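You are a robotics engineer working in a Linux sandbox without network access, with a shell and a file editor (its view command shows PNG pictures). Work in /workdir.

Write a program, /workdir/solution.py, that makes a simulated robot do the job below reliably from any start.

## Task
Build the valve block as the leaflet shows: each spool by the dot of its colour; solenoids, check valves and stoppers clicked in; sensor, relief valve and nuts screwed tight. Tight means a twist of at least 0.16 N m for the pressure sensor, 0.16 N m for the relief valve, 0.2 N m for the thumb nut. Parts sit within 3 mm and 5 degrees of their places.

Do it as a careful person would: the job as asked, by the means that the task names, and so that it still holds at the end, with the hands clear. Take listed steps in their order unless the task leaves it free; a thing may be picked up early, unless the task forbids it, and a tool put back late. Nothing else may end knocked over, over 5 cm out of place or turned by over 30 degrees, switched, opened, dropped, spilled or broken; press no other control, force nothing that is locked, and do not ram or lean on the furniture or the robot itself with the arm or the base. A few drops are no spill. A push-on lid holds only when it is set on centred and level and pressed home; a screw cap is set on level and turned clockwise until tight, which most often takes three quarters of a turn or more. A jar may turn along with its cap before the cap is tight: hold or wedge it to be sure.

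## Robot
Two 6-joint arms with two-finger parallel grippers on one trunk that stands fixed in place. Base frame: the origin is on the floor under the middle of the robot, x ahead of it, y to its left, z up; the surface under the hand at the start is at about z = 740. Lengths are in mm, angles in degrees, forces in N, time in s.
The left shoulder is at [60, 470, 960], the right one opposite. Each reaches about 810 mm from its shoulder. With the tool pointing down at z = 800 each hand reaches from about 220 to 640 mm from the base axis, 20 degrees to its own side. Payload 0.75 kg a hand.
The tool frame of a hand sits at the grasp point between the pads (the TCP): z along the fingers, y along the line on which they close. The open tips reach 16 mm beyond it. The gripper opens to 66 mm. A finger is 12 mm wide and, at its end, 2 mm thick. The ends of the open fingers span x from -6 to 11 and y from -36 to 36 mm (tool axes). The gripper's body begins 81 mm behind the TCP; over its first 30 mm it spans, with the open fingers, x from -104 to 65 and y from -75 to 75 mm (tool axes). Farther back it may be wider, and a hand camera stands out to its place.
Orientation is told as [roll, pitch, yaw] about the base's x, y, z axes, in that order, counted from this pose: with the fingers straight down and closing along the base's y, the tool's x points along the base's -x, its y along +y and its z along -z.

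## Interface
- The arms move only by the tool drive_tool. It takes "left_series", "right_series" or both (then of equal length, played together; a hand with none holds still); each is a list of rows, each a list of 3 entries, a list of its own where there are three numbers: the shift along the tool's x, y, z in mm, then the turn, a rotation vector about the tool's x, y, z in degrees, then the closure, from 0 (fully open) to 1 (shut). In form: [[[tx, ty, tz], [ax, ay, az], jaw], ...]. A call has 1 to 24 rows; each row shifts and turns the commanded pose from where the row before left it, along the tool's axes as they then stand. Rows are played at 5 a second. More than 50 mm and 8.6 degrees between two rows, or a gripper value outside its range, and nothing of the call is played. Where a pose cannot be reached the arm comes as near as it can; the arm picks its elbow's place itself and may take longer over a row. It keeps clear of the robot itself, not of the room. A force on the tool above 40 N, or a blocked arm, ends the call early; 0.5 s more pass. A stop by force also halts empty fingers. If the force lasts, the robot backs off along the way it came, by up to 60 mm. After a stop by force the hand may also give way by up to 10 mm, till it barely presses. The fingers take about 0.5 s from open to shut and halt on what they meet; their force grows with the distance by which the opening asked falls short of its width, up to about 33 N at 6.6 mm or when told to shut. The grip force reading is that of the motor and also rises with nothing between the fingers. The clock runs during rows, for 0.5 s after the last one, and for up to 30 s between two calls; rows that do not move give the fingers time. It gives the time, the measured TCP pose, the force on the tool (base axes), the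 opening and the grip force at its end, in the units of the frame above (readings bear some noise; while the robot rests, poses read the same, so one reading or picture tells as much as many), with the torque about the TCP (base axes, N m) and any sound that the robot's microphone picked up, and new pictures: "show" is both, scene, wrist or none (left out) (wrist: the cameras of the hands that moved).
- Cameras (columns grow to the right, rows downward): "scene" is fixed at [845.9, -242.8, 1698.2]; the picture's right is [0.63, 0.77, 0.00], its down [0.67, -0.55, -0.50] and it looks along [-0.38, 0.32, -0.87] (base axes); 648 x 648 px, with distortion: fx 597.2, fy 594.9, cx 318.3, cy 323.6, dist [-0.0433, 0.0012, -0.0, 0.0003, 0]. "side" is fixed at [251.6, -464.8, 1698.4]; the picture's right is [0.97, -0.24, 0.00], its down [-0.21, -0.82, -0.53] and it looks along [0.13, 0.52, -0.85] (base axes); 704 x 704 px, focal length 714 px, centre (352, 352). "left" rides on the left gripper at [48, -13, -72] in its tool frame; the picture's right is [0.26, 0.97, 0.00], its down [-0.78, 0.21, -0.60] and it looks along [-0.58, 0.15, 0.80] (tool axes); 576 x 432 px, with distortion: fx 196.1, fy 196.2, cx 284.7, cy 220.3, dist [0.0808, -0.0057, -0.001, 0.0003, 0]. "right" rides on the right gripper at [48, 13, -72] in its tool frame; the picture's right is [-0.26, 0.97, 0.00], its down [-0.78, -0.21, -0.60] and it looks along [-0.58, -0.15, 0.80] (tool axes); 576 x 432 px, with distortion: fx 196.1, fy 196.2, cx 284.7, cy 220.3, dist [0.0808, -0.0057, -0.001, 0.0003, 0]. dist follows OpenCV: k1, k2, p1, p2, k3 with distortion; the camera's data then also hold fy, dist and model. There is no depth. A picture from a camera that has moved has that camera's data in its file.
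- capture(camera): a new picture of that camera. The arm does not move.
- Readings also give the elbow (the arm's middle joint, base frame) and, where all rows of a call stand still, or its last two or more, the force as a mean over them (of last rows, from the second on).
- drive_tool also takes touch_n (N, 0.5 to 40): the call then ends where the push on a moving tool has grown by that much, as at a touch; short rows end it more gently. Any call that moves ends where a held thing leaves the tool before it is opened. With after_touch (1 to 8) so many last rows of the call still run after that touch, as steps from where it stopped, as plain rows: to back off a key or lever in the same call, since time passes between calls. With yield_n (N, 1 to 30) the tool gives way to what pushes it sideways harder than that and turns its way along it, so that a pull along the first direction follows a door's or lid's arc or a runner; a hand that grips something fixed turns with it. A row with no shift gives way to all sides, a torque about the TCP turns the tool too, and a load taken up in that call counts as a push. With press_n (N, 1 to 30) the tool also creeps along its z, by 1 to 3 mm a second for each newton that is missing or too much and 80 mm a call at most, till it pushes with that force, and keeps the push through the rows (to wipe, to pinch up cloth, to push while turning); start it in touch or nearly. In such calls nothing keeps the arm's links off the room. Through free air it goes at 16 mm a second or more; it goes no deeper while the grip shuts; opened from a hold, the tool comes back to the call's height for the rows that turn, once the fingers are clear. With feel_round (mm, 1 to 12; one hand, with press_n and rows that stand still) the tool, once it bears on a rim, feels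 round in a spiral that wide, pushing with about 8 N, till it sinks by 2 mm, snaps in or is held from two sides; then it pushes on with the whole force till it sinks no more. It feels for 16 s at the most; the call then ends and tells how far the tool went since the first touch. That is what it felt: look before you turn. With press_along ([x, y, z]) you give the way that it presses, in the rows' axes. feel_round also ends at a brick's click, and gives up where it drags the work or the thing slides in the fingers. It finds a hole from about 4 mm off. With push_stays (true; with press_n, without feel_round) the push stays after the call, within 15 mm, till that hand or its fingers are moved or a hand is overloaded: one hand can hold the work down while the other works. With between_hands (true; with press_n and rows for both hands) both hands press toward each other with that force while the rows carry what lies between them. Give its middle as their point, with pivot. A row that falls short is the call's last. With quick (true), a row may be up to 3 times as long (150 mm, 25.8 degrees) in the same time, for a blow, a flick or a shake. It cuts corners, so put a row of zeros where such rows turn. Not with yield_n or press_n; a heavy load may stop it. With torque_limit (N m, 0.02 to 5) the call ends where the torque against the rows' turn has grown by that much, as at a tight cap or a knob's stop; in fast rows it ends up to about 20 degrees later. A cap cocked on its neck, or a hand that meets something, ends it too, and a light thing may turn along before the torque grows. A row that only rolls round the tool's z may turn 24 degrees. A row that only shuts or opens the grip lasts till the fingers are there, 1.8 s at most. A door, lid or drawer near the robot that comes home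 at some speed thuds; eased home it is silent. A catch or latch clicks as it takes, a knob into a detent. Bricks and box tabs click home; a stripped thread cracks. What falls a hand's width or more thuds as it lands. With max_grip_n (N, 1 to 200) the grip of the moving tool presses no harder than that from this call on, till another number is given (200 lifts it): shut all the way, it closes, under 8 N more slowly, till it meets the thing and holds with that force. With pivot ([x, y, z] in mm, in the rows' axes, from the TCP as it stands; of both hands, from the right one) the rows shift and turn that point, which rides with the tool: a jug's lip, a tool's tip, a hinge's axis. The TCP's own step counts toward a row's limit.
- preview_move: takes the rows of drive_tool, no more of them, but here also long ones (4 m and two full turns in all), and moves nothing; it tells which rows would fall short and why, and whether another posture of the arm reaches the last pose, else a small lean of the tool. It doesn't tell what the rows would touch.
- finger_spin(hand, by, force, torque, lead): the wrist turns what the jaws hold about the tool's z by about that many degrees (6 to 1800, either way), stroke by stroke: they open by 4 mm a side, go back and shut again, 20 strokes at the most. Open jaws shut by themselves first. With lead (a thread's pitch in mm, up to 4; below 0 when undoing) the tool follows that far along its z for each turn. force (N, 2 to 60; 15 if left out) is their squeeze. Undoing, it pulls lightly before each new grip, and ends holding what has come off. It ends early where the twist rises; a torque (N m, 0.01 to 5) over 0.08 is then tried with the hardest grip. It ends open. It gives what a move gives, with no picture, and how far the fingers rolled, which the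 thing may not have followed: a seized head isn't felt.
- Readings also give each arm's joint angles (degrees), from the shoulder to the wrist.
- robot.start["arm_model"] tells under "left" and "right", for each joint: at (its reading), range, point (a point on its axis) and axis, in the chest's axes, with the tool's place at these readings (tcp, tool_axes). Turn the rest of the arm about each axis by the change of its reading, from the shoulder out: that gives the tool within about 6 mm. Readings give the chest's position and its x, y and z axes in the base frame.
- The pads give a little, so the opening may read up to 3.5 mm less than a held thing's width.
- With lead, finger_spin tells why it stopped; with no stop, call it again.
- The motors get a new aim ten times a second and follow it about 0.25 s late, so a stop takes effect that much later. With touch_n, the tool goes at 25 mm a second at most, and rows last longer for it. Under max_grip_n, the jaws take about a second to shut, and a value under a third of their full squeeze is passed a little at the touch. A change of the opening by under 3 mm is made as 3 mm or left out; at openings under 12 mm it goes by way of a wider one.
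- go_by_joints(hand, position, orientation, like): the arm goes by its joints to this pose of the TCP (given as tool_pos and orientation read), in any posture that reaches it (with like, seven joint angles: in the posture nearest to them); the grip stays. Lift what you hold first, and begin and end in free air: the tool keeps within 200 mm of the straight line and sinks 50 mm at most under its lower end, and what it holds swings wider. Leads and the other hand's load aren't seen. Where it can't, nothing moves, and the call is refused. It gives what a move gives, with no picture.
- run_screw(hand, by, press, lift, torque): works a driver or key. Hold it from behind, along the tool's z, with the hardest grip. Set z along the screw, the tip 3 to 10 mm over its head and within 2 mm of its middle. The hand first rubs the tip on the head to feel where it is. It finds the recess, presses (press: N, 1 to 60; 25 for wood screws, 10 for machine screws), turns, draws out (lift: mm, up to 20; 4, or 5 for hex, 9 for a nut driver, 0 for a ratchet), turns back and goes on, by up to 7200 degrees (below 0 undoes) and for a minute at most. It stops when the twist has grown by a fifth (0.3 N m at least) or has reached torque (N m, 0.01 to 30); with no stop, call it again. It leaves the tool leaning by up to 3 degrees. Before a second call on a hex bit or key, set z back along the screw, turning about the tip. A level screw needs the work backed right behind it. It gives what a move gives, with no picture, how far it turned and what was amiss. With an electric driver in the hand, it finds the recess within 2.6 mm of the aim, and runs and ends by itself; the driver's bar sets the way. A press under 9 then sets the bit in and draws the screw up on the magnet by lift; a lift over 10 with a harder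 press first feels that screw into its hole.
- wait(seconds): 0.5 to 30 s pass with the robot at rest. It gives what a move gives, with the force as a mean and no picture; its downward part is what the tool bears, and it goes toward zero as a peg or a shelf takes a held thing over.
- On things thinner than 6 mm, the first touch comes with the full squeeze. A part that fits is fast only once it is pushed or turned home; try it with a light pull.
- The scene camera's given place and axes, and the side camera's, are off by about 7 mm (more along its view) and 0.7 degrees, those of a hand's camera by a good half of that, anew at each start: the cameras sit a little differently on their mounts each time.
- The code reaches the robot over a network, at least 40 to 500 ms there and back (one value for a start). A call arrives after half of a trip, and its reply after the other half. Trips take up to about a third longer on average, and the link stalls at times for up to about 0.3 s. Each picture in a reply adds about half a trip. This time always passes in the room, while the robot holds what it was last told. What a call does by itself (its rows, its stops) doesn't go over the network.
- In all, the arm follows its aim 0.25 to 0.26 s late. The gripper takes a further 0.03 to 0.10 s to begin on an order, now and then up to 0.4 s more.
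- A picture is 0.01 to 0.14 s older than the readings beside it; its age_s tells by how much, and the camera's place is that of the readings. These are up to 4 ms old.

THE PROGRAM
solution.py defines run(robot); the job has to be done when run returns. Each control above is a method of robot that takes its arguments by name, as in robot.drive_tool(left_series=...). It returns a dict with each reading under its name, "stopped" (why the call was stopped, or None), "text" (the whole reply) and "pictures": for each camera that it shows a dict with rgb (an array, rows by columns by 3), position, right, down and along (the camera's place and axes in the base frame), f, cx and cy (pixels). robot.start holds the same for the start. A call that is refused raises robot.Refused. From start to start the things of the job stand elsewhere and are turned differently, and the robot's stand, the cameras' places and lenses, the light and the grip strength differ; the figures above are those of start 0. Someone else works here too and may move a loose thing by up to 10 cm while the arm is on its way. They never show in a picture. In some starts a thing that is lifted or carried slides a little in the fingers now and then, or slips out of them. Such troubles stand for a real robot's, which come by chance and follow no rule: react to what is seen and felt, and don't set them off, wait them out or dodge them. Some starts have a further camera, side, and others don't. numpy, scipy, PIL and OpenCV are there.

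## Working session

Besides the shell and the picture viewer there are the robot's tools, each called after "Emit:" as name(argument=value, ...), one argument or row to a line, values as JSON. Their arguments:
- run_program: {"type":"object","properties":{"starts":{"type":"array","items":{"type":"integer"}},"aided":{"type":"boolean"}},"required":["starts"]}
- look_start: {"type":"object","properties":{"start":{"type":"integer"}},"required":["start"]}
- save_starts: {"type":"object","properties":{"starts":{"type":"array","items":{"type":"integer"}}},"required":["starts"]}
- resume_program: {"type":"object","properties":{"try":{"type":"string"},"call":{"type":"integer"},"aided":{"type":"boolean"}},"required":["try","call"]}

Start 0 reads:
time: 0.0
left_tool_pos: [395.6, 291.8, 1047.9]
left_orientation: [0.6, 1.1, -0.1]
left_wrist_force: [0.0, 0.3, -0.8]
left_wrist_torque: [0.01, 0.02, 0.03]
left_width: 66.1
left_grip_force: 0.1
left_joint angles: [28.0, 4.8, 0.0, 86.4, 0.0, 90.1, 27.8]
left_elbow: [134.9, 430.0, 1253.9]
right_tool_pos: [346.6, -59.9, 1000.1]
right_orientation: [-1.1, 0.7, 0.4]
right_wrist_force: [0.4, -0.4, -0.1]
right_wrist_torque: [0.05, 0.01, 0.01]
right_width: 66.1
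right_grip_force: 0.0
right_joint angles: [55.0, 30.9, 0.0, 56.6, 0.0, 93.8, 54.6]
right_elbow: [177.8, -301.8, 1186.9]
chest position: [0.2, -0.1, 960.0]
chest axes: [[1.0, 0.0004, 0.0], [-0.0004, 1.0, 0.0], [0.0, 0.0, 1.0]]
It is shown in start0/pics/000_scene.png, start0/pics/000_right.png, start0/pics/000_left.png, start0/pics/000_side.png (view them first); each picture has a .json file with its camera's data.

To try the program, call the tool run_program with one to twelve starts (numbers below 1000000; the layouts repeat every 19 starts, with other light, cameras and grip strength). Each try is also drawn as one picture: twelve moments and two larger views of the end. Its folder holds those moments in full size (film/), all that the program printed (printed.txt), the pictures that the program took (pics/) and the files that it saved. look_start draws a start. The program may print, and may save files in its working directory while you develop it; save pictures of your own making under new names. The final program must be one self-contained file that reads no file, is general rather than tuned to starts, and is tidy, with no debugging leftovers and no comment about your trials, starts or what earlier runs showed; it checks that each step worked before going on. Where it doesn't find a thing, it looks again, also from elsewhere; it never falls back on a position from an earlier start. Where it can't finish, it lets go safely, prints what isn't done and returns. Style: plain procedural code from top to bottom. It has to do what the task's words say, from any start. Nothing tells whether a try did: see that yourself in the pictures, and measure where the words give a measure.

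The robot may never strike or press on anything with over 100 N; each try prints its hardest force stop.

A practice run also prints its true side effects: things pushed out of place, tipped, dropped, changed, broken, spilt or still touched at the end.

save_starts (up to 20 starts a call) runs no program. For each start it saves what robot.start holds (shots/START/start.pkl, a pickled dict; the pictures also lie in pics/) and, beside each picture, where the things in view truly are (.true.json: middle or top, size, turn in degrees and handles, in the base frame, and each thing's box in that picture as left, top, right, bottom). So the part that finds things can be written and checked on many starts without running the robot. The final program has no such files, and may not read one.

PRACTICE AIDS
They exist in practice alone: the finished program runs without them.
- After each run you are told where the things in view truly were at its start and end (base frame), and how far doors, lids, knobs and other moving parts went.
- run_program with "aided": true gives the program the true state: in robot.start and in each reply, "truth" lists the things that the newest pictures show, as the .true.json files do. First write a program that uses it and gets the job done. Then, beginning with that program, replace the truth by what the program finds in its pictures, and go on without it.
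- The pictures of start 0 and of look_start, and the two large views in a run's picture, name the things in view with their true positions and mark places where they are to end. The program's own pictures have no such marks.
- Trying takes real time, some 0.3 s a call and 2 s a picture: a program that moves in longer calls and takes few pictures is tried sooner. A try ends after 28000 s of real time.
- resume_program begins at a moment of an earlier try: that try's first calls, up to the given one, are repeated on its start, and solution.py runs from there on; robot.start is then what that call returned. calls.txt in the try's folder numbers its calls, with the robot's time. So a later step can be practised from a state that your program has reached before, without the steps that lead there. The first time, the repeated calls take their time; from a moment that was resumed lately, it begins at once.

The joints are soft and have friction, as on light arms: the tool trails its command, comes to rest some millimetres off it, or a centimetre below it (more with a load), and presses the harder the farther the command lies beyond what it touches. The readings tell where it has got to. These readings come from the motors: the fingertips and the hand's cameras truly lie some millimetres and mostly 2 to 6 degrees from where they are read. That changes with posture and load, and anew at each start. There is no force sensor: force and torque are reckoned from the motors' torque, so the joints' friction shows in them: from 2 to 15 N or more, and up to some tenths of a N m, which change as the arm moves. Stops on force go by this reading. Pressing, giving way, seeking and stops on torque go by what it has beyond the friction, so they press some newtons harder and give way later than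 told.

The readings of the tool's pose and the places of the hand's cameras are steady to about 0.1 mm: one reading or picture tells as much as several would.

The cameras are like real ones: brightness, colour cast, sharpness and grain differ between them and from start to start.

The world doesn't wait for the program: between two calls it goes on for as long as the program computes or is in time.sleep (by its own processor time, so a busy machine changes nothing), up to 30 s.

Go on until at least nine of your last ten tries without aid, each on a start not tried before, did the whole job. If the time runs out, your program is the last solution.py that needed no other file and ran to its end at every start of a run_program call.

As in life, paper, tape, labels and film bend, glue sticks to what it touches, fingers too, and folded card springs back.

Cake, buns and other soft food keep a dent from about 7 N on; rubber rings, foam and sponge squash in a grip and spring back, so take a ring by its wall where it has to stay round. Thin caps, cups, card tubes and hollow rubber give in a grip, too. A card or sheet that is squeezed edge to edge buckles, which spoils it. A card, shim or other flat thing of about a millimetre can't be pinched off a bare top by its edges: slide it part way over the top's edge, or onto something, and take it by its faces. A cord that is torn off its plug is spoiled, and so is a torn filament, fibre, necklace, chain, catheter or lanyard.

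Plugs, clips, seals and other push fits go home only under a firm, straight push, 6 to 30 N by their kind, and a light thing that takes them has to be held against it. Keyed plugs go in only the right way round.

```bash
cd /workdir; ls -laR . | head -50; nproc; free -g; python3 -c "import sys, numpy, scipy, cv2, PIL; print(sys.version, numpy.__version__, scipy.__version__, cv2.__version__, PIL.__version__)"; pip list 2>/dev/null
```

```text
.:
total 16
drwxr-xr-x  4 agent agent 4096 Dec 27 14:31 .
drwxr-xr-x 22 root  root  4096 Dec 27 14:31 ..
drwxr-xr-x  2 agent agent 4096 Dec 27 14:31 pics
drwxr-xr-x  3 agent agent 4096 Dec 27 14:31 start0

./pics:
total 8
drwxr-xr-x 2 agent agent 4096 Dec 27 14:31 .
drwxr-xr-x 4 agent agent 4096 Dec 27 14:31 ..

./start0:
total 12
drwxr-xr-x 3 agent agent 4096 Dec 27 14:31 .
drwxr-xr-x 4 agent agent 4096 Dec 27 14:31 ..
drwxr-xr-x 2 agent agent 4096 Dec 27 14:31 pics

./start0/pics:
total 1948
drwxr-xr-x 2 agent agent   4096 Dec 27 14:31 .
drwxr-xr-x 3 agent agent   4096 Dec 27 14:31 ..
-rw-r--r-- 1 agent agent    274 Jan  1  1970 000_left.json
-rw-r--r-- 1 agent agent 381813 Jan  1  1970 000_left.png
-rw-r--r-- 1 agent agent    275 Jan  1  1970 000_right.json
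-rw-r--r-- 1 agent agent 309725 Jan  1  1970 000_right.png
-rw-r--r-- 1 agent agent    271 Jan  1  1970 000_scene.json
-rw-r--r-- 1 agent agent 529756 Jan  1  1970 000_scene.png
-rw-r--r-- 1 agent agent    197 Jan  1  1970 000_side.json
-rw-r--r-- 1 agent agent 737646 Jan  1  1970 000_side.png
2
               total        used        free      shared  buff/cache   available
Mem:               3           0           3           0           0           3
Swap:              0           0           0
3.13.15 (main, Aug  5 2026, 12:25:43) [GCC 15.3.0] 2.3.5 1.16.1 4.12.0 12.3.0
```

View /workdir/start0/pics/000_scene.png

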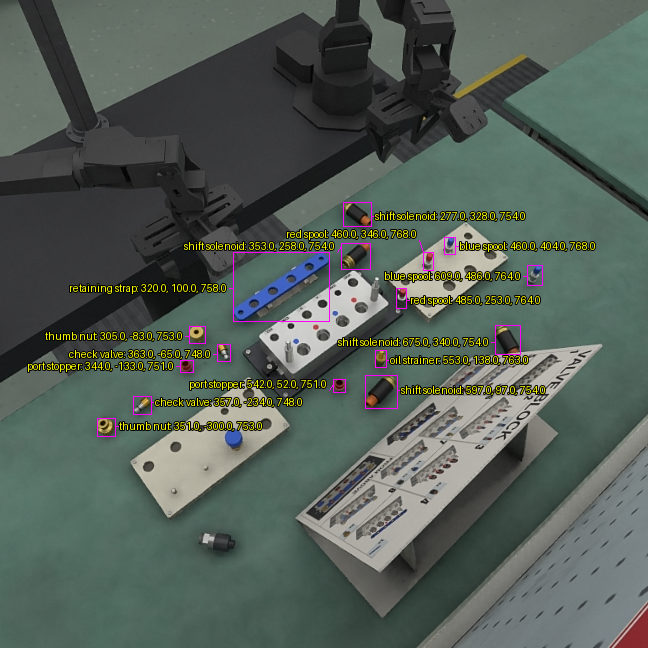

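View /workdir/start0/pics/000_side.png

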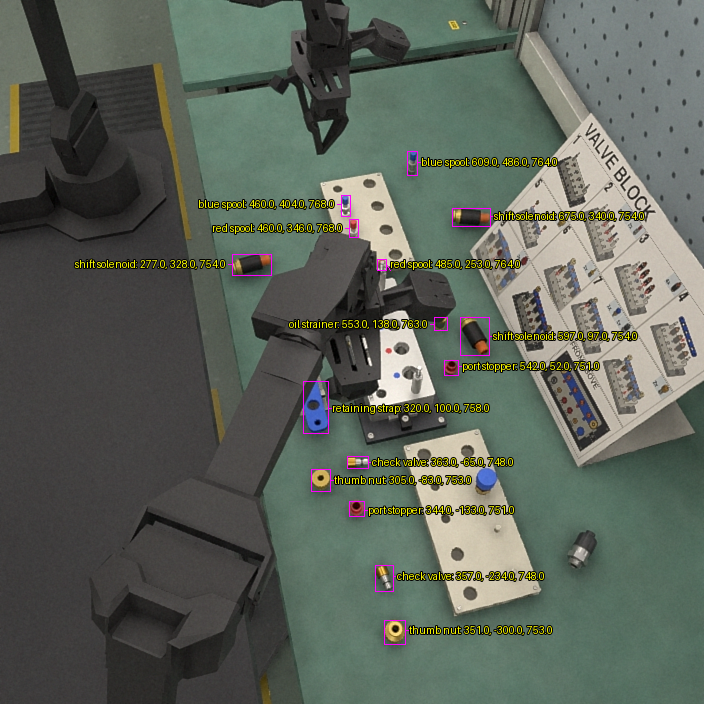

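View /workdir/start0/pics/000_left.png

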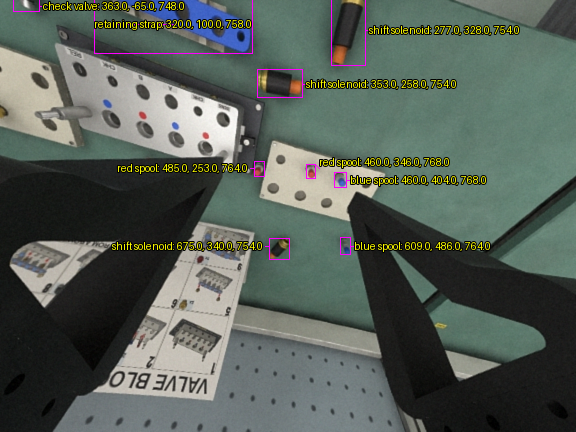

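View /workdir/start0/pics/000_right.png

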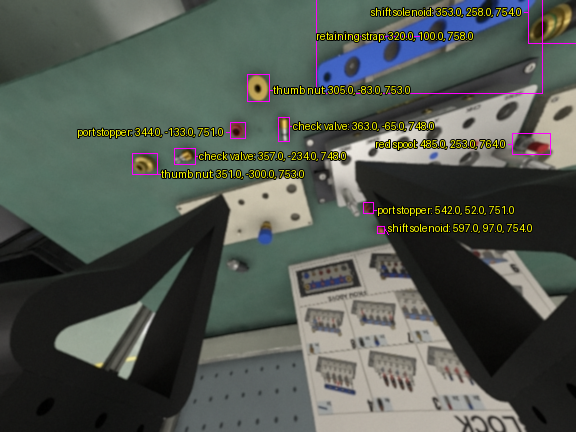

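Emit:
save_starts(
  starts=[0,1,2,3,4,5,6,7,8,9,10,11,12,13,14,15,16,17,18],
)

```text
shots/0: start.pkl, pics/000_scene.true.json, pics/000_right.true.json, pics/000_left.true.json, pics/000_side.true.json
shots/1: start.pkl, pics/000_scene.true.json, pics/000_right.true.json, pics/000_left.true.json, pics/000_side.true.json
shots/2: start.pkl, pics/000_scene.true.json, pics/000_right.true.json, pics/000_left.true.json, pics/000_side.true.json
shots/3: start.pkl, pics/000_scene.true.json, pics/000_right.true.json, pics/000_left.true.json, pics/000_side.true.json
shots/4: start.pkl, pics/000_scene.true.json, pics/000_right.true.json, pics/000_left.true.json, pics/000_side.true.json
shots/5: start.pkl, pics/000_scene.true.json, pics/000_right.true.json, pics/000_left.true.json, pics/000_side.true.json
shots/6: start.pkl, pics/000_scene.true.json, pics/000_right.true.json, pics/000_left.true.json, pics/000_side.true.json
shots/7: start.pkl, pics/000_scene.true.json, pics/000_right.true.json, pics/000_left.true.json, pics/000_side.true.json
shots/8: start.pkl, pics/000_scene.true.json, pics/000_right.true.json, pics/000_left.true.json, pics/000_side.true.json
shots/9: start.pkl, pics/000_scene.true.json, pics/000_right.true.json, pics/000_left.true.json, pics/000_side.true.json
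shots/10: start.pkl, pics/000_scene.true.json, pics/000_right.true.json, pics/000_left.true.json, pics/000_side.true.json
shots/11: start.pkl, pics/000_scene.true.json, pics/000_right.true.json, pics/000_left.true.json, pics/000_side.true.json
shots/12: start.pkl, pics/000_scene.true.json, pics/000_right.true.json, pics/000_left.true.json, pics/000_side.true.json
shots/13: start.pkl, pics/000_scene.true.json, pics/000_right.true.json, pics/000_left.true.json, pics/000_side.true.json
shots/14: start.pkl, pics/000_scene.true.json, pics/000_right.true.json, pics/000_left.true.json, pics/000_side.true.json
shots/15: start.pkl, pics/000_scene.true.json, pics/000_right.true.json, pics/000_left.true.json, pics/000_side.true.json
shots/16: start.pkl, pics/000_scene.true.json, pics/000_right.true.json, pics/000_left.true.json, pics/000_side.true.json
shots/17: start.pkl, pics/000_scene.true.json, pics/000_right.true.json, pics/000_left.true.json, pics/000_side.true.json
shots/18: start.pkl, pics/000_scene.true.json, pics/000_right.true.json, pics/000_left.true.json, pics/000_side.true.json
```

```bash
cd /workdir; cat shots/0/pics/000_scene.true.json; echo; python3 -c "
import pickle
d=pickle.load(open('shots/0/start.pkl','rb'))
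for k,v in d.items():
    if k=='pictures':
        for c,p in v.items(): print(c,{a:(b.shape if hasattr(b,'shape') and a=='rgb' else b) for a,b in p.items()})
    else: print(k,':',v)
"
```

```text
{"time_s": 0.0, "things": [{"name": "red spool", "centre": [460.0, 346.0, 768.0], "size": [16.0, 16.0, 48.0], "yaw": -90.0, "tilt": 0, "foot_top_z": [744.0, 792.0], "box": [423, 252, 433, 270]}, {"name": "blue spool", "centre": [609.0, 486.0, 764.0], "size": [16.0, 16.0, 48.0], "yaw": -44.0, "tilt": 0, "foot_top_z": [740.0, 788.0], "box": [527, 265, 542, 285]}, {"name": "red spool", "centre": [485.0, 253.0, 764.0], "size": [16.0, 16.0, 48.0], "yaw": -166.0, "tilt": 0, "foot_top_z": [740.0, 788.0], "box": [396, 288, 406, 308]}, {"name": "blue spool", "centre": [460.0, 404.0, 768.0], "size": [16.0, 16.0, 48.0], "yaw": -90.0, "tilt": 0, "foot_top_z": [744.0, 792.0], "box": [444, 237, 455, 254]}, {"name": "oil strainer", "centre": [553.0, 138.0, 763.0], "size": [18.0, 18.0, 47.0], "yaw": -94.0, "tilt": 0, "foot_top_z": [740.0, 787.0], "box": [375, 350, 386, 367]}, {"name": "retaining strap", "centre": [320.0, 100.0, 758.0], "size": [216.0, 30.0, 8.0], "yaw": -90.0, "tilt": 0, "foot_top_z": [754.0, 762.0], "box": [233, 252, 329, 321]}, {"name": "shift solenoid", "centre": [675.0, 340.0, 754.0], "size": [28.0, 28.0, 64.0], "yaw": -20.0, "tilt": 90, "foot_top_z": [740.0, 768.0], "box": [495, 325, 520, 354]}, {"name": "shift solenoid", "centre": [277.0, 328.0, 754.0], "size": [28.0, 28.0, 64.0], "yaw": 5.0, "tilt": 90, "foot_top_z": [740.0, 768.0], "box": [343, 202, 371, 226]}, {"name": "shift solenoid", "centre": [353.0, 258.0, 754.0], "size": [28.0, 28.0, 64.0], "yaw": 97.0, "tilt": 90, "foot_top_z": [740.0, 768.0], "box": [341, 243, 370, 269]}, {"name": "shift solenoid", "centre":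 [597.0, 97.0, 754.0], "size": [28.0, 28.0, 64.0], "yaw": -82.0, "tilt": 90, "foot_top_z": [740.0, 768.0], "box": [365, 375, 397, 408]}, {"name": "check valve", "centre": [363.0, -65.0, 748.0], "size": [17.0, 17.0, 30.0], "yaw": -12.0, "tilt": 90, "foot_top_z": [740.0, 757.0], "box": [217, 344, 230, 361]}, {"name": "port stopper", "centre": [542.0, 52.0, 751.0], "size": [21.0, 21.0, 22.0], "yaw": -148.0, "tilt": 0, "foot_top_z": [740.0, 761.0], "box": [333, 379, 345, 392]}, {"name": "thumb nut", "centre": [305.0, -83.0, 753.0], "size": [26.0, 26.0, 26.0], "yaw": -144.0, "tilt": 0, "foot_top_z": [740.0, 766.0], "box": [189, 326, 205, 343]}, {"name": "check valve", "centre": [357.0, -234.0, 748.0], "size": [17.0, 17.0, 30.0], "yaw": -83.0, "tilt": 90, "foot_top_z": [740.0, 757.0], "box": [133, 396, 151, 414]}, {"name": "port stopper", "centre": [344.0, -133.0, 751.0], "size": [21.0, 21.0, 22.0], "yaw": -49.0, "tilt": 0, "foot_top_z": [740.0, 761.0], "box": [180, 360, 193, 372]}, {"name": "thumb nut", "centre": [351.0, -300.0, 753.0], "size": [26.0, 26.0, 26.0], "yaw": -10.0, "tilt": 180, "foot_top_z": [740.0, 766.0], "box": [97, 418, 115, 436]}]}
stopped : None
text : time: 0.0
left_tool_pos: [395.6, 291.8, 1047.9]
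left_orientation: [0.6, 1.1, -0.1]
left_wrist_force: [0.0, 0.3, -0.8]
left_wrist_torque: [0.01, 0.02, 0.03]
left_width: 66.1
left_grip_force: 0.1
left_joint angles: [28.0, 4.8, 0.0, 86.4, 0.0, 90.1, 27.8]
left_elbow: [134.9, 430.0, 1253.9]
right_tool_pos: [346.6, -59.9, 1000.1]
right_orientation: [-1.1, 0.7, 0.4]
right_wrist_force: [0.4, -0.4, -0.1]
right_wrist_torque: [0.05, 0.01, 0.01]
right_width: 66.1
right_grip_force: 0.0
right_joint angles: [55.0, 30.9, 0.0, 56.6, 0.0, 93.8, 54.6]
right_elbow: [177.8, -301.8, 1186.9]
chest position: [0.2, -0.1, 960.0]
chest axes: [[1.0, 0.0004, 0.0], [-0.0004, 1.0, 0.0], [0.0, 0.0, 1.0]]
time : 0.0
left_tool_pos : [395.6, 291.8, 1047.9]
left_orientation : [0.6, 1.1, -0.1]
left_wrist_force : [0.0, 0.3, -0.8]
left_wrist_torque : [0.01, 0.02, 0.03]
left_width : 66.1
left_grip_force : 0.1
left_joint angles : [28.0, 4.8, 0.0, 86.4, 0.0, 90.1, 27.8]
left_elbow : [134.9, 430.0, 1253.9]
right_tool_pos : [346.6, -59.9, 1000.1]
right_orientation : [-1.1, 0.7, 0.4]
right_wrist_force : [0.4, -0.4, -0.1]
right_wrist_torque : [0.05, 0.01, 0.01]
right_width : 66.1
right_grip_force : 0.0
right_joint angles : [55.0, 30.9, 0.0, 56.6, 0.0, 93.8, 54.6]
right_elbow : [177.8, -301.8, 1186.9]
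chest position : [0.2, -0.1, 960.0]
chest axes : [[1.0, 0.0004, 0.0], [-0.0004, 1.0, 0.0], [0.0, 0.0, 1.0]]
scene {'position': array([ 845.9, -242.8, 1698.2]), 'right': array([0.6349, 0.7726, 0.    ]), 'down': array([ 0.6701, -0.5507, -0.4976]), 'along': array([-0.3845,  0.316 , -0.8674]), 'f': 597.2, 'cx': 318.3, 'cy': 323.6, 'fy': 594.9, 'dist': array([-0.0433,  0.0012, -0.    ,  0.0003,  0.    ]), 'model': 'radial', 'age_s': 0.116, 'rgb': (648, 648, 3)}
right {'position': array([ 299.5,  -46.8, 1073.5]), 'right': array([ 0.2483,  0.9685, -0.0205]), 'down': array([ 0.7855, -0.189 ,  0.5893]), 'along': array([ 0.5669, -0.1624, -0.8077]), 'f': 196.1, 'cx': 284.7, 'cy': 220.3, 'fy': 196.2, 'dist': array([ 0.0808, -0.0057, -0.001 ,  0.0003,  0.    ]), 'model': 'radial', 'age_s': 0.106, 'rgb': (432, 576, 3)}
left {'position': array([ 347.6,  278.9, 1120.1]), 'right': array([-0.2553,  0.9668,  0.0159]), 'down': array([0.7877, 0.1985, 0.5832]), 'along': array([ 0.5606,  0.1614, -0.8122]), 'f': 196.1, 'cx': 284.7, 'cy': 220.3, 'fy': 196.2, 'dist': array([ 0.0808, -0.0057, -0.001 ,  0.0003,  0.    ]), 'model': 'radial', 'age_s': 0.095, 'rgb': (432, 576, 3)}
side {'position': array([ 251.6, -464.8, 1698.4]), 'right': array([ 0.9701, -0.2428,  0.    ]), 'down': array([-0.2055, -0.8212, -0.5323]), 'along': array([ 0.1292,  0.5163, -0.8466]), 'f': 713.6, 'cx': 352.0, 'cy': 352.0, 'age_s': 0.108, 'rgb': (704, 704, 3)}
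arm_model : {'left': {'at': [27.96, 4.83, 0.0, 86.35, 0.03, 90.09, 27.76], 'range': [[-175.0, 175.0], [-104.0, 70.0], [0.0, 0.0], [2.0, 178.0], [-175.0, 175.0], [-105.0, 126.0], [-175.0, 175.0]], 'point': [[60.0, 470.0, -48.0], [60.0, 470.0, 0.0], [60.0, 470.0, 0.0], [134.7, 430.3, 293.9], [311.4, 336.6, 289.8], [399.7, 289.7, 287.7], [397.6, 290.8, 183.0]], 'axis': [[0.0, 0.0, -1.0], [0.4688, 0.8833, 0.0], [0.0, 0.0, 0.0], [0.4688, 0.8833, 0.0], [-0.8831, 0.4687, 0.0207], [0.4688, 0.8833, -0.0004], [0.0199, -0.0101, 0.9998]], 'slides': [False, False, False, False, False, False, False], 'tcp': [395.8, 291.7, 88.0], 'tool_axes': [[-0.9998, 0.0025, 0.0191], [0.0027, 0.9999, 0.01], [-0.0191, 0.0101, -0.9998]]}, 'right': {'at': [55.04, 30.87, 0.0, 56.64, 0.03, 93.82, 54.63], 'range': [[-175.0, 175.0], [-104.0, 70.0], [0.0, 0.0], [2.0, 178.0], [-175.0, 175.0], [-105.0, 126.0], [-175.0, 175.0]], 'point': [[60.0, -470.0, -48.1], [60.0, -470.0, 0.0], [60.0, -470.0, 0.0], [177.5, -302.0, 227.0], [292.0, -138.2, 235.7], [349.2, -56.4, 240.0], [347.8, -58.3, 135.3]], 'axis': [[0.0, 0.0, 1.0], [-0.8195, 0.573, 0.0], [0.0, 0.0, 0.0], [-0.8195, 0.573, 0.0], [0.5725, 0.8188, 0.0436], [-0.8195, 0.573, 0.0006], [-0.0137, -0.0186, -0.9997]], 'slides': [False, False, False, False, False, False, False], 'tcp': [346.6, -60.1, 40.3], 'tool_axes': [[-0.9999, -0.0062, 0.0131], [-0.0064, 0.9998, -0.0185], [-0.0129, -0.0186, -0.9997]]}}
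```

```bash
cd /workdir; mkdir -p v; cat > ls_truth.py <<'E'
import json,glob,sys,pickle
for s in range(19):
    d=pickle.load(open(f'shots/{s}/start.pkl','rb'))
    seen={}
    for f in glob.glob(f'shots/{s}/pics/*.true.json'):
        for t in json.load(open(f))['things']:
            seen[(t['name'],tuple(t['centre']))]=t
    print('START',s,list(d['pictures']), d['left_tool_pos'],d['right_tool_pos'],d['chest position'], d['pictures']['scene']['position'], len(seen))
    if s<int(sys.argv[1]):
      for k in sorted(seen):
        t=seen[k]; print('   ',t['name'],t['centre'],t['size'],t['yaw'],t['tilt'],{a:b for a,b in t.items() if a not in('name','centre','size','yaw','tilt','box')})
E
python3 ls_truth.py 4
python3 -c "
from PIL import Image
a=Image.open('shots/0/pics/000_side.png').crop((420,90,704,490)).resize((284*4,1600),Image.LANCZOS).rotate(0); a.save('v/a.png')
a=Image.open('shots/0/pics/000_scene.png').crop((80,180,620,600)).resize((540*3,420*3),Image.LANCZOS); a.save('v/b.png')
"
```

```text
START 0 ['scene', 'right', 'left', 'side'] [395.6, 291.8, 1047.9] [346.6, -59.9, 1000.1] [0.2, -0.1, 960.0] [ 845.9 -242.8 1698.2] 16
    blue spool [460.0, 404.0, 768.0] [16.0, 16.0, 48.0] -90.0 0 {'foot_top_z': [744.0, 792.0]}
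    blue spool [609.0, 486.0, 764.0] [16.0, 16.0, 48.0] -44.0 0 {'foot_top_z': [740.0, 788.0]}
    check valve [357.0, -234.0, 748.0] [17.0, 17.0, 30.0] -83.0 90 {'foot_top_z': [740.0, 757.0]}
    check valve [363.0, -65.0, 748.0] [17.0, 17.0, 30.0] -12.0 90 {'foot_top_z': [740.0, 757.0]}
    oil strainer [553.0, 138.0, 763.0] [18.0, 18.0, 47.0] -94.0 0 {'foot_top_z': [740.0, 787.0]}
    port stopper [344.0, -133.0, 751.0] [21.0, 21.0, 22.0] -49.0 0 {'foot_top_z': [740.0, 761.0]}
    port stopper [542.0, 52.0, 751.0] [21.0, 21.0, 22.0] -148.0 0 {'foot_top_z': [740.0, 761.0]}
    red spool [460.0, 346.0, 768.0] [16.0, 16.0, 48.0] -90.0 0 {'foot_top_z': [744.0, 792.0]}
    red spool [485.0, 253.0, 764.0] [16.0, 16.0, 48.0] -166.0 0 {'foot_top_z': [740.0, 788.0]}
    retaining strap [320.0, 100.0, 758.0] [216.0, 30.0, 8.0] -90.0 0 {'foot_top_z': [754.0, 762.0]}
    shift solenoid [277.0, 328.0, 754.0] [28.0, 28.0, 64.0] 5.0 90 {'foot_top_z': [740.0, 768.0]}
    shift solenoid [353.0, 258.0, 754.0] [28.0, 28.0, 64.0] 97.0 90 {'foot_top_z': [740.0, 768.0]}
    shift solenoid [597.0, 97.0, 754.0] [28.0, 28.0, 64.0] -82.0 90 {'foot_top_z': [740.0, 768.0]}
    shift solenoid [675.0, 340.0, 754.0] [28.0, 28.0, 64.0] -20.0 90 {'foot_top_z': [740.0, 768.0]}
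    thumb nut [305.0, -83.0, 753.0] [26.0, 26.0, 26.0] -144.0 0 {'foot_top_z': [740.0, 766.0]}
    thumb nut [351.0, -300.0, 753.0] [26.0, 26.0, 26.0] -10.0 180 {'foot_top_z': [740.0, 766.0]}
START 1 ['scene', 'right', 'left', 'side'] [308.3, 174.5, 1061.5] [337.1, -102.6, 1026.0] [-0.1, -0.0, 960.0] [ 131.1  846.8 1489.9] 16
    blue spool [353.0, 379.0, 764.0] [16.0, 16.0, 48.0] 154.0 0 {'foot_top_z': [740.0, 788.0]}
    blue spool [370.0, 419.0, 764.0] [16.0, 16.0, 48.0] 121.0 0 {'foot_top_z': [740.0, 788.0]}
    check valve [354.0, -219.0, 748.0] [17.0, 17.0, 30.0] 99.0 90 {'foot_top_z': [740.0, 757.0]}
    check valve [413.0, -194.0, 748.0] [17.0, 17.0, 30.0] 9.0 90 {'foot_top_z': [740.0, 757.0]}
    oil strainer [675.0, -265.0, 763.0] [18.0, 18.0, 47.0] 76.0 0 {'foot_top_z': [740.0, 787.0]}
    port stopper [654.0, -91.0, 751.0] [21.0, 21.0, 22.0] 47.0 0 {'foot_top_z': [740.0, 761.0]}
    port stopper [685.0, -328.0, 751.0] [21.0, 21.0, 22.0] 32.0 0 {'foot_top_z': [740.0, 761.0]}
    red spool [350.0, 332.0, 764.0] [16.0, 16.0, 48.0] 164.0 0 {'foot_top_z': [740.0, 788.0]}
    red spool [368.0, 186.0, 764.0] [16.0, 16.0, 48.0] -119.0 0 {'foot_top_z': [740.0, 788.0]}
    retaining strap [370.0, 50.0, 758.0] [216.0, 30.0, 8.0] -90.0 0 {'foot_top_z': [754.0, 762.0]}
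    shift solenoid [476.0, 512.0, 754.0] [28.0, 28.0, 64.0] -144.0 90 {'foot_top_z': [740.0, 768.0]}
    shift solenoid [600.0, 32.0, 754.0] [28.0, 28.0, 64.0] -49.0 90 {'foot_top_z': [740.0, 768.0]}
    shift solenoid [628.0, 163.0, 754.0] [28.0, 28.0, 64.0] 68.0 90 {'foot_top_z': [740.0, 768.0]}
    shift solenoid [691.0, 484.0, 754.0] [28.0, 28.0, 64.0] 23.0 90 {'foot_top_z': [735.0, 773.0]}
    thumb nut [412.0, -35.0, 753.0] [26.0, 26.0, 26.0] 58.0 90 {'foot_top_z': [737.0, 769.0]}
    thumb nut [556.0, -380.0, 753.0] [26.0, 26.0, 26.0] 92.0 0 {'foot_top_z': [740.0, 766.0]}
START 2 ['scene', 'right', 'left', 'side'] [286.1, 40.5, 1073.0] [314.4, -275.6, 1111.0] [0.0, 0.0, 960.1] [ 626.3 -775.6 1522.9] 16
    blue spool [277.0, 120.0, 764.0] [16.0, 16.0, 48.0] 116.0 0 {'foot_top_z': [740.0, 788.0]}
    blue spool [346.0, 316.0, 764.0] [16.0, 16.0, 48.0] -95.0 0 {'foot_top_z': [740.0, 788.0]}
    check valve [304.0, -244.0, 748.0] [17.0, 17.0, 30.0] 11.0 90 {'foot_top_z': [740.0, 757.0]}
    check valve [371.0, -250.0, 748.0] [17.0, 17.0, 30.0] -98.0 90 {'foot_top_z': [740.0, 757.0]}
    oil strainer [277.0, -314.0, 763.0] [18.0, 18.0, 47.0] 135.0 0 {'foot_top_z': [740.0, 787.0]}
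    port stopper [319.0, -362.0, 751.0] [21.0, 21.0, 22.0] 158.0 0 {'foot_top_z': [740.0, 761.0]}
    port stopper [362.0, -425.0, 751.0] [21.0, 21.0, 22.0] 135.0 0 {'foot_top_z': [740.0, 761.0]}
    red spool [362.0, 9.0, 764.0] [16.0, 16.0, 48.0] -95.0 0 {'foot_top_z': [740.0, 788.0]}
    red spool [377.0, 124.0, 764.0] [16.0, 16.0, 48.0] -147.0 0 {'foot_top_z': [740.0, 788.0]}
    retaining strap [320.0, -100.0, 758.0] [216.0, 30.0, 8.0] -90.0 0 {'foot_top_z': [754.0, 762.0]}
    shift solenoid [329.0, 134.0, 754.0] [28.0, 28.0, 64.0] 102.0 90 {'foot_top_z': [740.0, 768.0]}
    shift solenoid [539.0, 329.0, 754.0] [28.0, 28.0, 64.0] 47.0 90 {'foot_top_z': [738.0, 770.0]}
    shift solenoid [556.0, -43.0, 754.0] [28.0, 28.0, 64.0] -116.0 90 {'foot_top_z': [740.0, 768.0]}
    shift solenoid [598.0, -138.0, 754.0] [28.0, 28.0, 64.0] 9.0 90 {'foot_top_z': [740.0, 768.0]}
    thumb nut [489.0, -444.0, 769.0] [26.0, 26.0, 26.0] 170.0 0 {'foot_top_z': [756.0, 782.0]}
    thumb nut [519.0, -496.0, 769.0] [26.0, 26.0, 26.0] 130.0 0 {'foot_top_z': [756.0, 782.0]}
START 3 ['scene', 'right', 'left', 'side'] [348.4, 306.1, 1126.3] [350.5, -23.0, 998.9] [0.0, -0.0, 959.9] [ -23.9  921.2 1420. ] 16
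    blue spool [428.0, 545.0, 764.0] [16.0, 16.0, 48.0] -6.0 0 {'foot_top_z': [740.0, 788.0]}
    blue spool [485.0, 544.0, 764.0] [16.0, 16.0, 48.0] -15.0 0 {'foot_top_z': [740.0, 788.0]}
    check valve [375.0, -122.0, 748.0] [17.0, 17.0, 30.0] -54.0 90 {'foot_top_z': [740.0, 757.0]}
    check valve [462.0, -15.0, 748.0] [17.0, 17.0, 30.0] 104.0 90 {'foot_top_z': [740.0, 757.0]}
    oil strainer [612.0, 284.0, 763.0] [18.0, 18.0, 47.0] 47.0 0 {'foot_top_z': [740.0, 787.0]}
    port stopper [578.0, 32.0, 751.0] [21.0, 21.0, 22.0] -22.0 0 {'foot_top_z': [740.0, 761.0]}
    port stopper [634.0, 26.0, 751.0] [21.0, 21.0, 22.0] -88.0 0 {'foot_top_z': [740.0, 761.0]}
    red spool [304.0, 273.0, 764.0] [16.0, 16.0, 48.0] 112.0 0 {'foot_top_z': [740.0, 788.0]}
    red spool [356.0, 313.0, 764.0] [16.0, 16.0, 48.0] -62.0 0 {'foot_top_z': [740.0, 788.0]}
    retaining strap [370.0, 150.0, 758.0] [216.0, 30.0, 8.0] -90.0 0 {'foot_top_z': [754.0, 762.0]}
    shift solenoid [427.0, 315.0, 757.0] [28.0, 28.0, 64.0] 104.0 83 {'foot_top_z': [739.0, 775.0]}
    shift solenoid [441.0, 631.0, 754.0] [28.0, 28.0, 64.0] 91.0 90 {'foot_top_z': [740.0, 768.0]}
    shift solenoid [450.0, 456.0, 754.0] [28.0, 28.0, 64.0] 140.0 90 {'foot_top_z': [734.0, 774.0]}
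    shift solenoid [633.0, 129.0, 754.0] [28.0, 28.0, 64.0] -51.0 90 {'foot_top_z': [740.0, 768.0]}
    thumb nut [444.0, -57.0, 753.0] [26.0, 26.0, 26.0] -19.0 0 {'foot_top_z': [740.0, 766.0]}
    thumb nut [555.0, -210.0, 769.0] [26.0, 26.0, 26.0] -164.0 0 {'foot_top_z': [756.0, 782.0]}
START 4 ['scene', 'right', 'left', 'side'] [282.9, 62.9, 1078.3] [372.2, -188.4, 1023.6] [0.1, 0.1, 960.0] [-253.5 -617.9 1993.4] 16
START 5 ['scene', 'right', 'left', 'side'] [296.8, 194.5, 1100.8] [350.8, -17.8, 999.3] [0.0, 0.1, 959.9] [  45.7  874.5 1394. ] 16
START 6 ['scene', 'right', 'left', 'side'] [307.5, 176.6, 1080.5] [337.8, -100.7, 1000.6] [0.1, 0.1, 959.9] [ -66.6 -304.5 1692.5] 16
START 7 ['scene', 'right', 'left', 'side'] [288.4, -1.8, 999.1] [416.1, -435.5, 1057.3] [0.0, 0.1, 960.0] [ 305.4  973.3 1744.5] 16
START 8 ['scene', 'right', 'left', 'side'] [331.3, 125.2, 1049.8] [334.5, -109.6, 1001.1] [-0.0, 0.2, 959.9] [ 813.4 -533.7 1536.5] 16
START 9 ['scene', 'right', 'left', 'side'] [276.1, 87.4, 1065.4] [260.4, -126.1, 1088.3] [0.1, -0.1, 959.9] [ 280.6 1200.3 1568.6] 16
START 10 ['scene', 'right', 'left', 'side'] [287.6, 31.3, 1048.2] [393.5, -401.0, 1094.2] [-0.1, 0.0, 959.9] [ 890.4 -543.9 1593.5] 16
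START 11 ['scene', 'right', 'left', 'side'] [354.1, 223.2, 1061.1] [336.5, -105.6, 1000.7] [0.0, -0.1, 960.0] [ 997.9  291.2 1709.8] 16
START 12 ['scene', 'right', 'left', 'side'] [428.2, 391.3, 1059.7] [343.3, -78.8, 1000.3] [0.0, -0.0, 960.1] [  74.3  865.  1395.9] 16
START 13 ['scene', 'right', 'left', 'side'] [288.6, 7.4, 1057.2] [330.6, -316.8, 1097.7] [0.1, -0.2, 959.9] [ 783.5 -462.8 1665.7] 16
START 14 ['scene', 'right', 'left', 'side'] [307.8, 174.7, 1069.2] [274.7, -90.4, 1073.3] [0.2, -0.2, 960.3] [  42.8 1125.  1570.3] 16
START 15 ['scene', 'right', 'left', 'side'] [282.6, 63.2, 1076.7] [345.8, -235.5, 1093.1] [-0.1, 0.0, 960.0] [ 716.4 -747.7 1408.1] 16
START 16 ['scene', 'right', 'left', 'side'] [341.6, 90.6, 1029.2] [367.8, -196.4, 1001.7] [0.0, 0.0, 959.9] [ 920.6 -462.8 1652.2] 16
START 17 ['scene', 'right', 'left', 'side'] [280.1, 73.2, 1054.9] [322.2, -267.2, 1118.9] [0.1, 0.0, 959.9] [  36.8 -890.7 1456.2] 16
START 18 ['scene', 'right', 'left', 'side'] [260.5, 127.6, 1079.4] [270.9, -100.5, 1060.5] [-0.0, 0.0, 959.9] [ 803.9 -358.9 1694.5] 16
```

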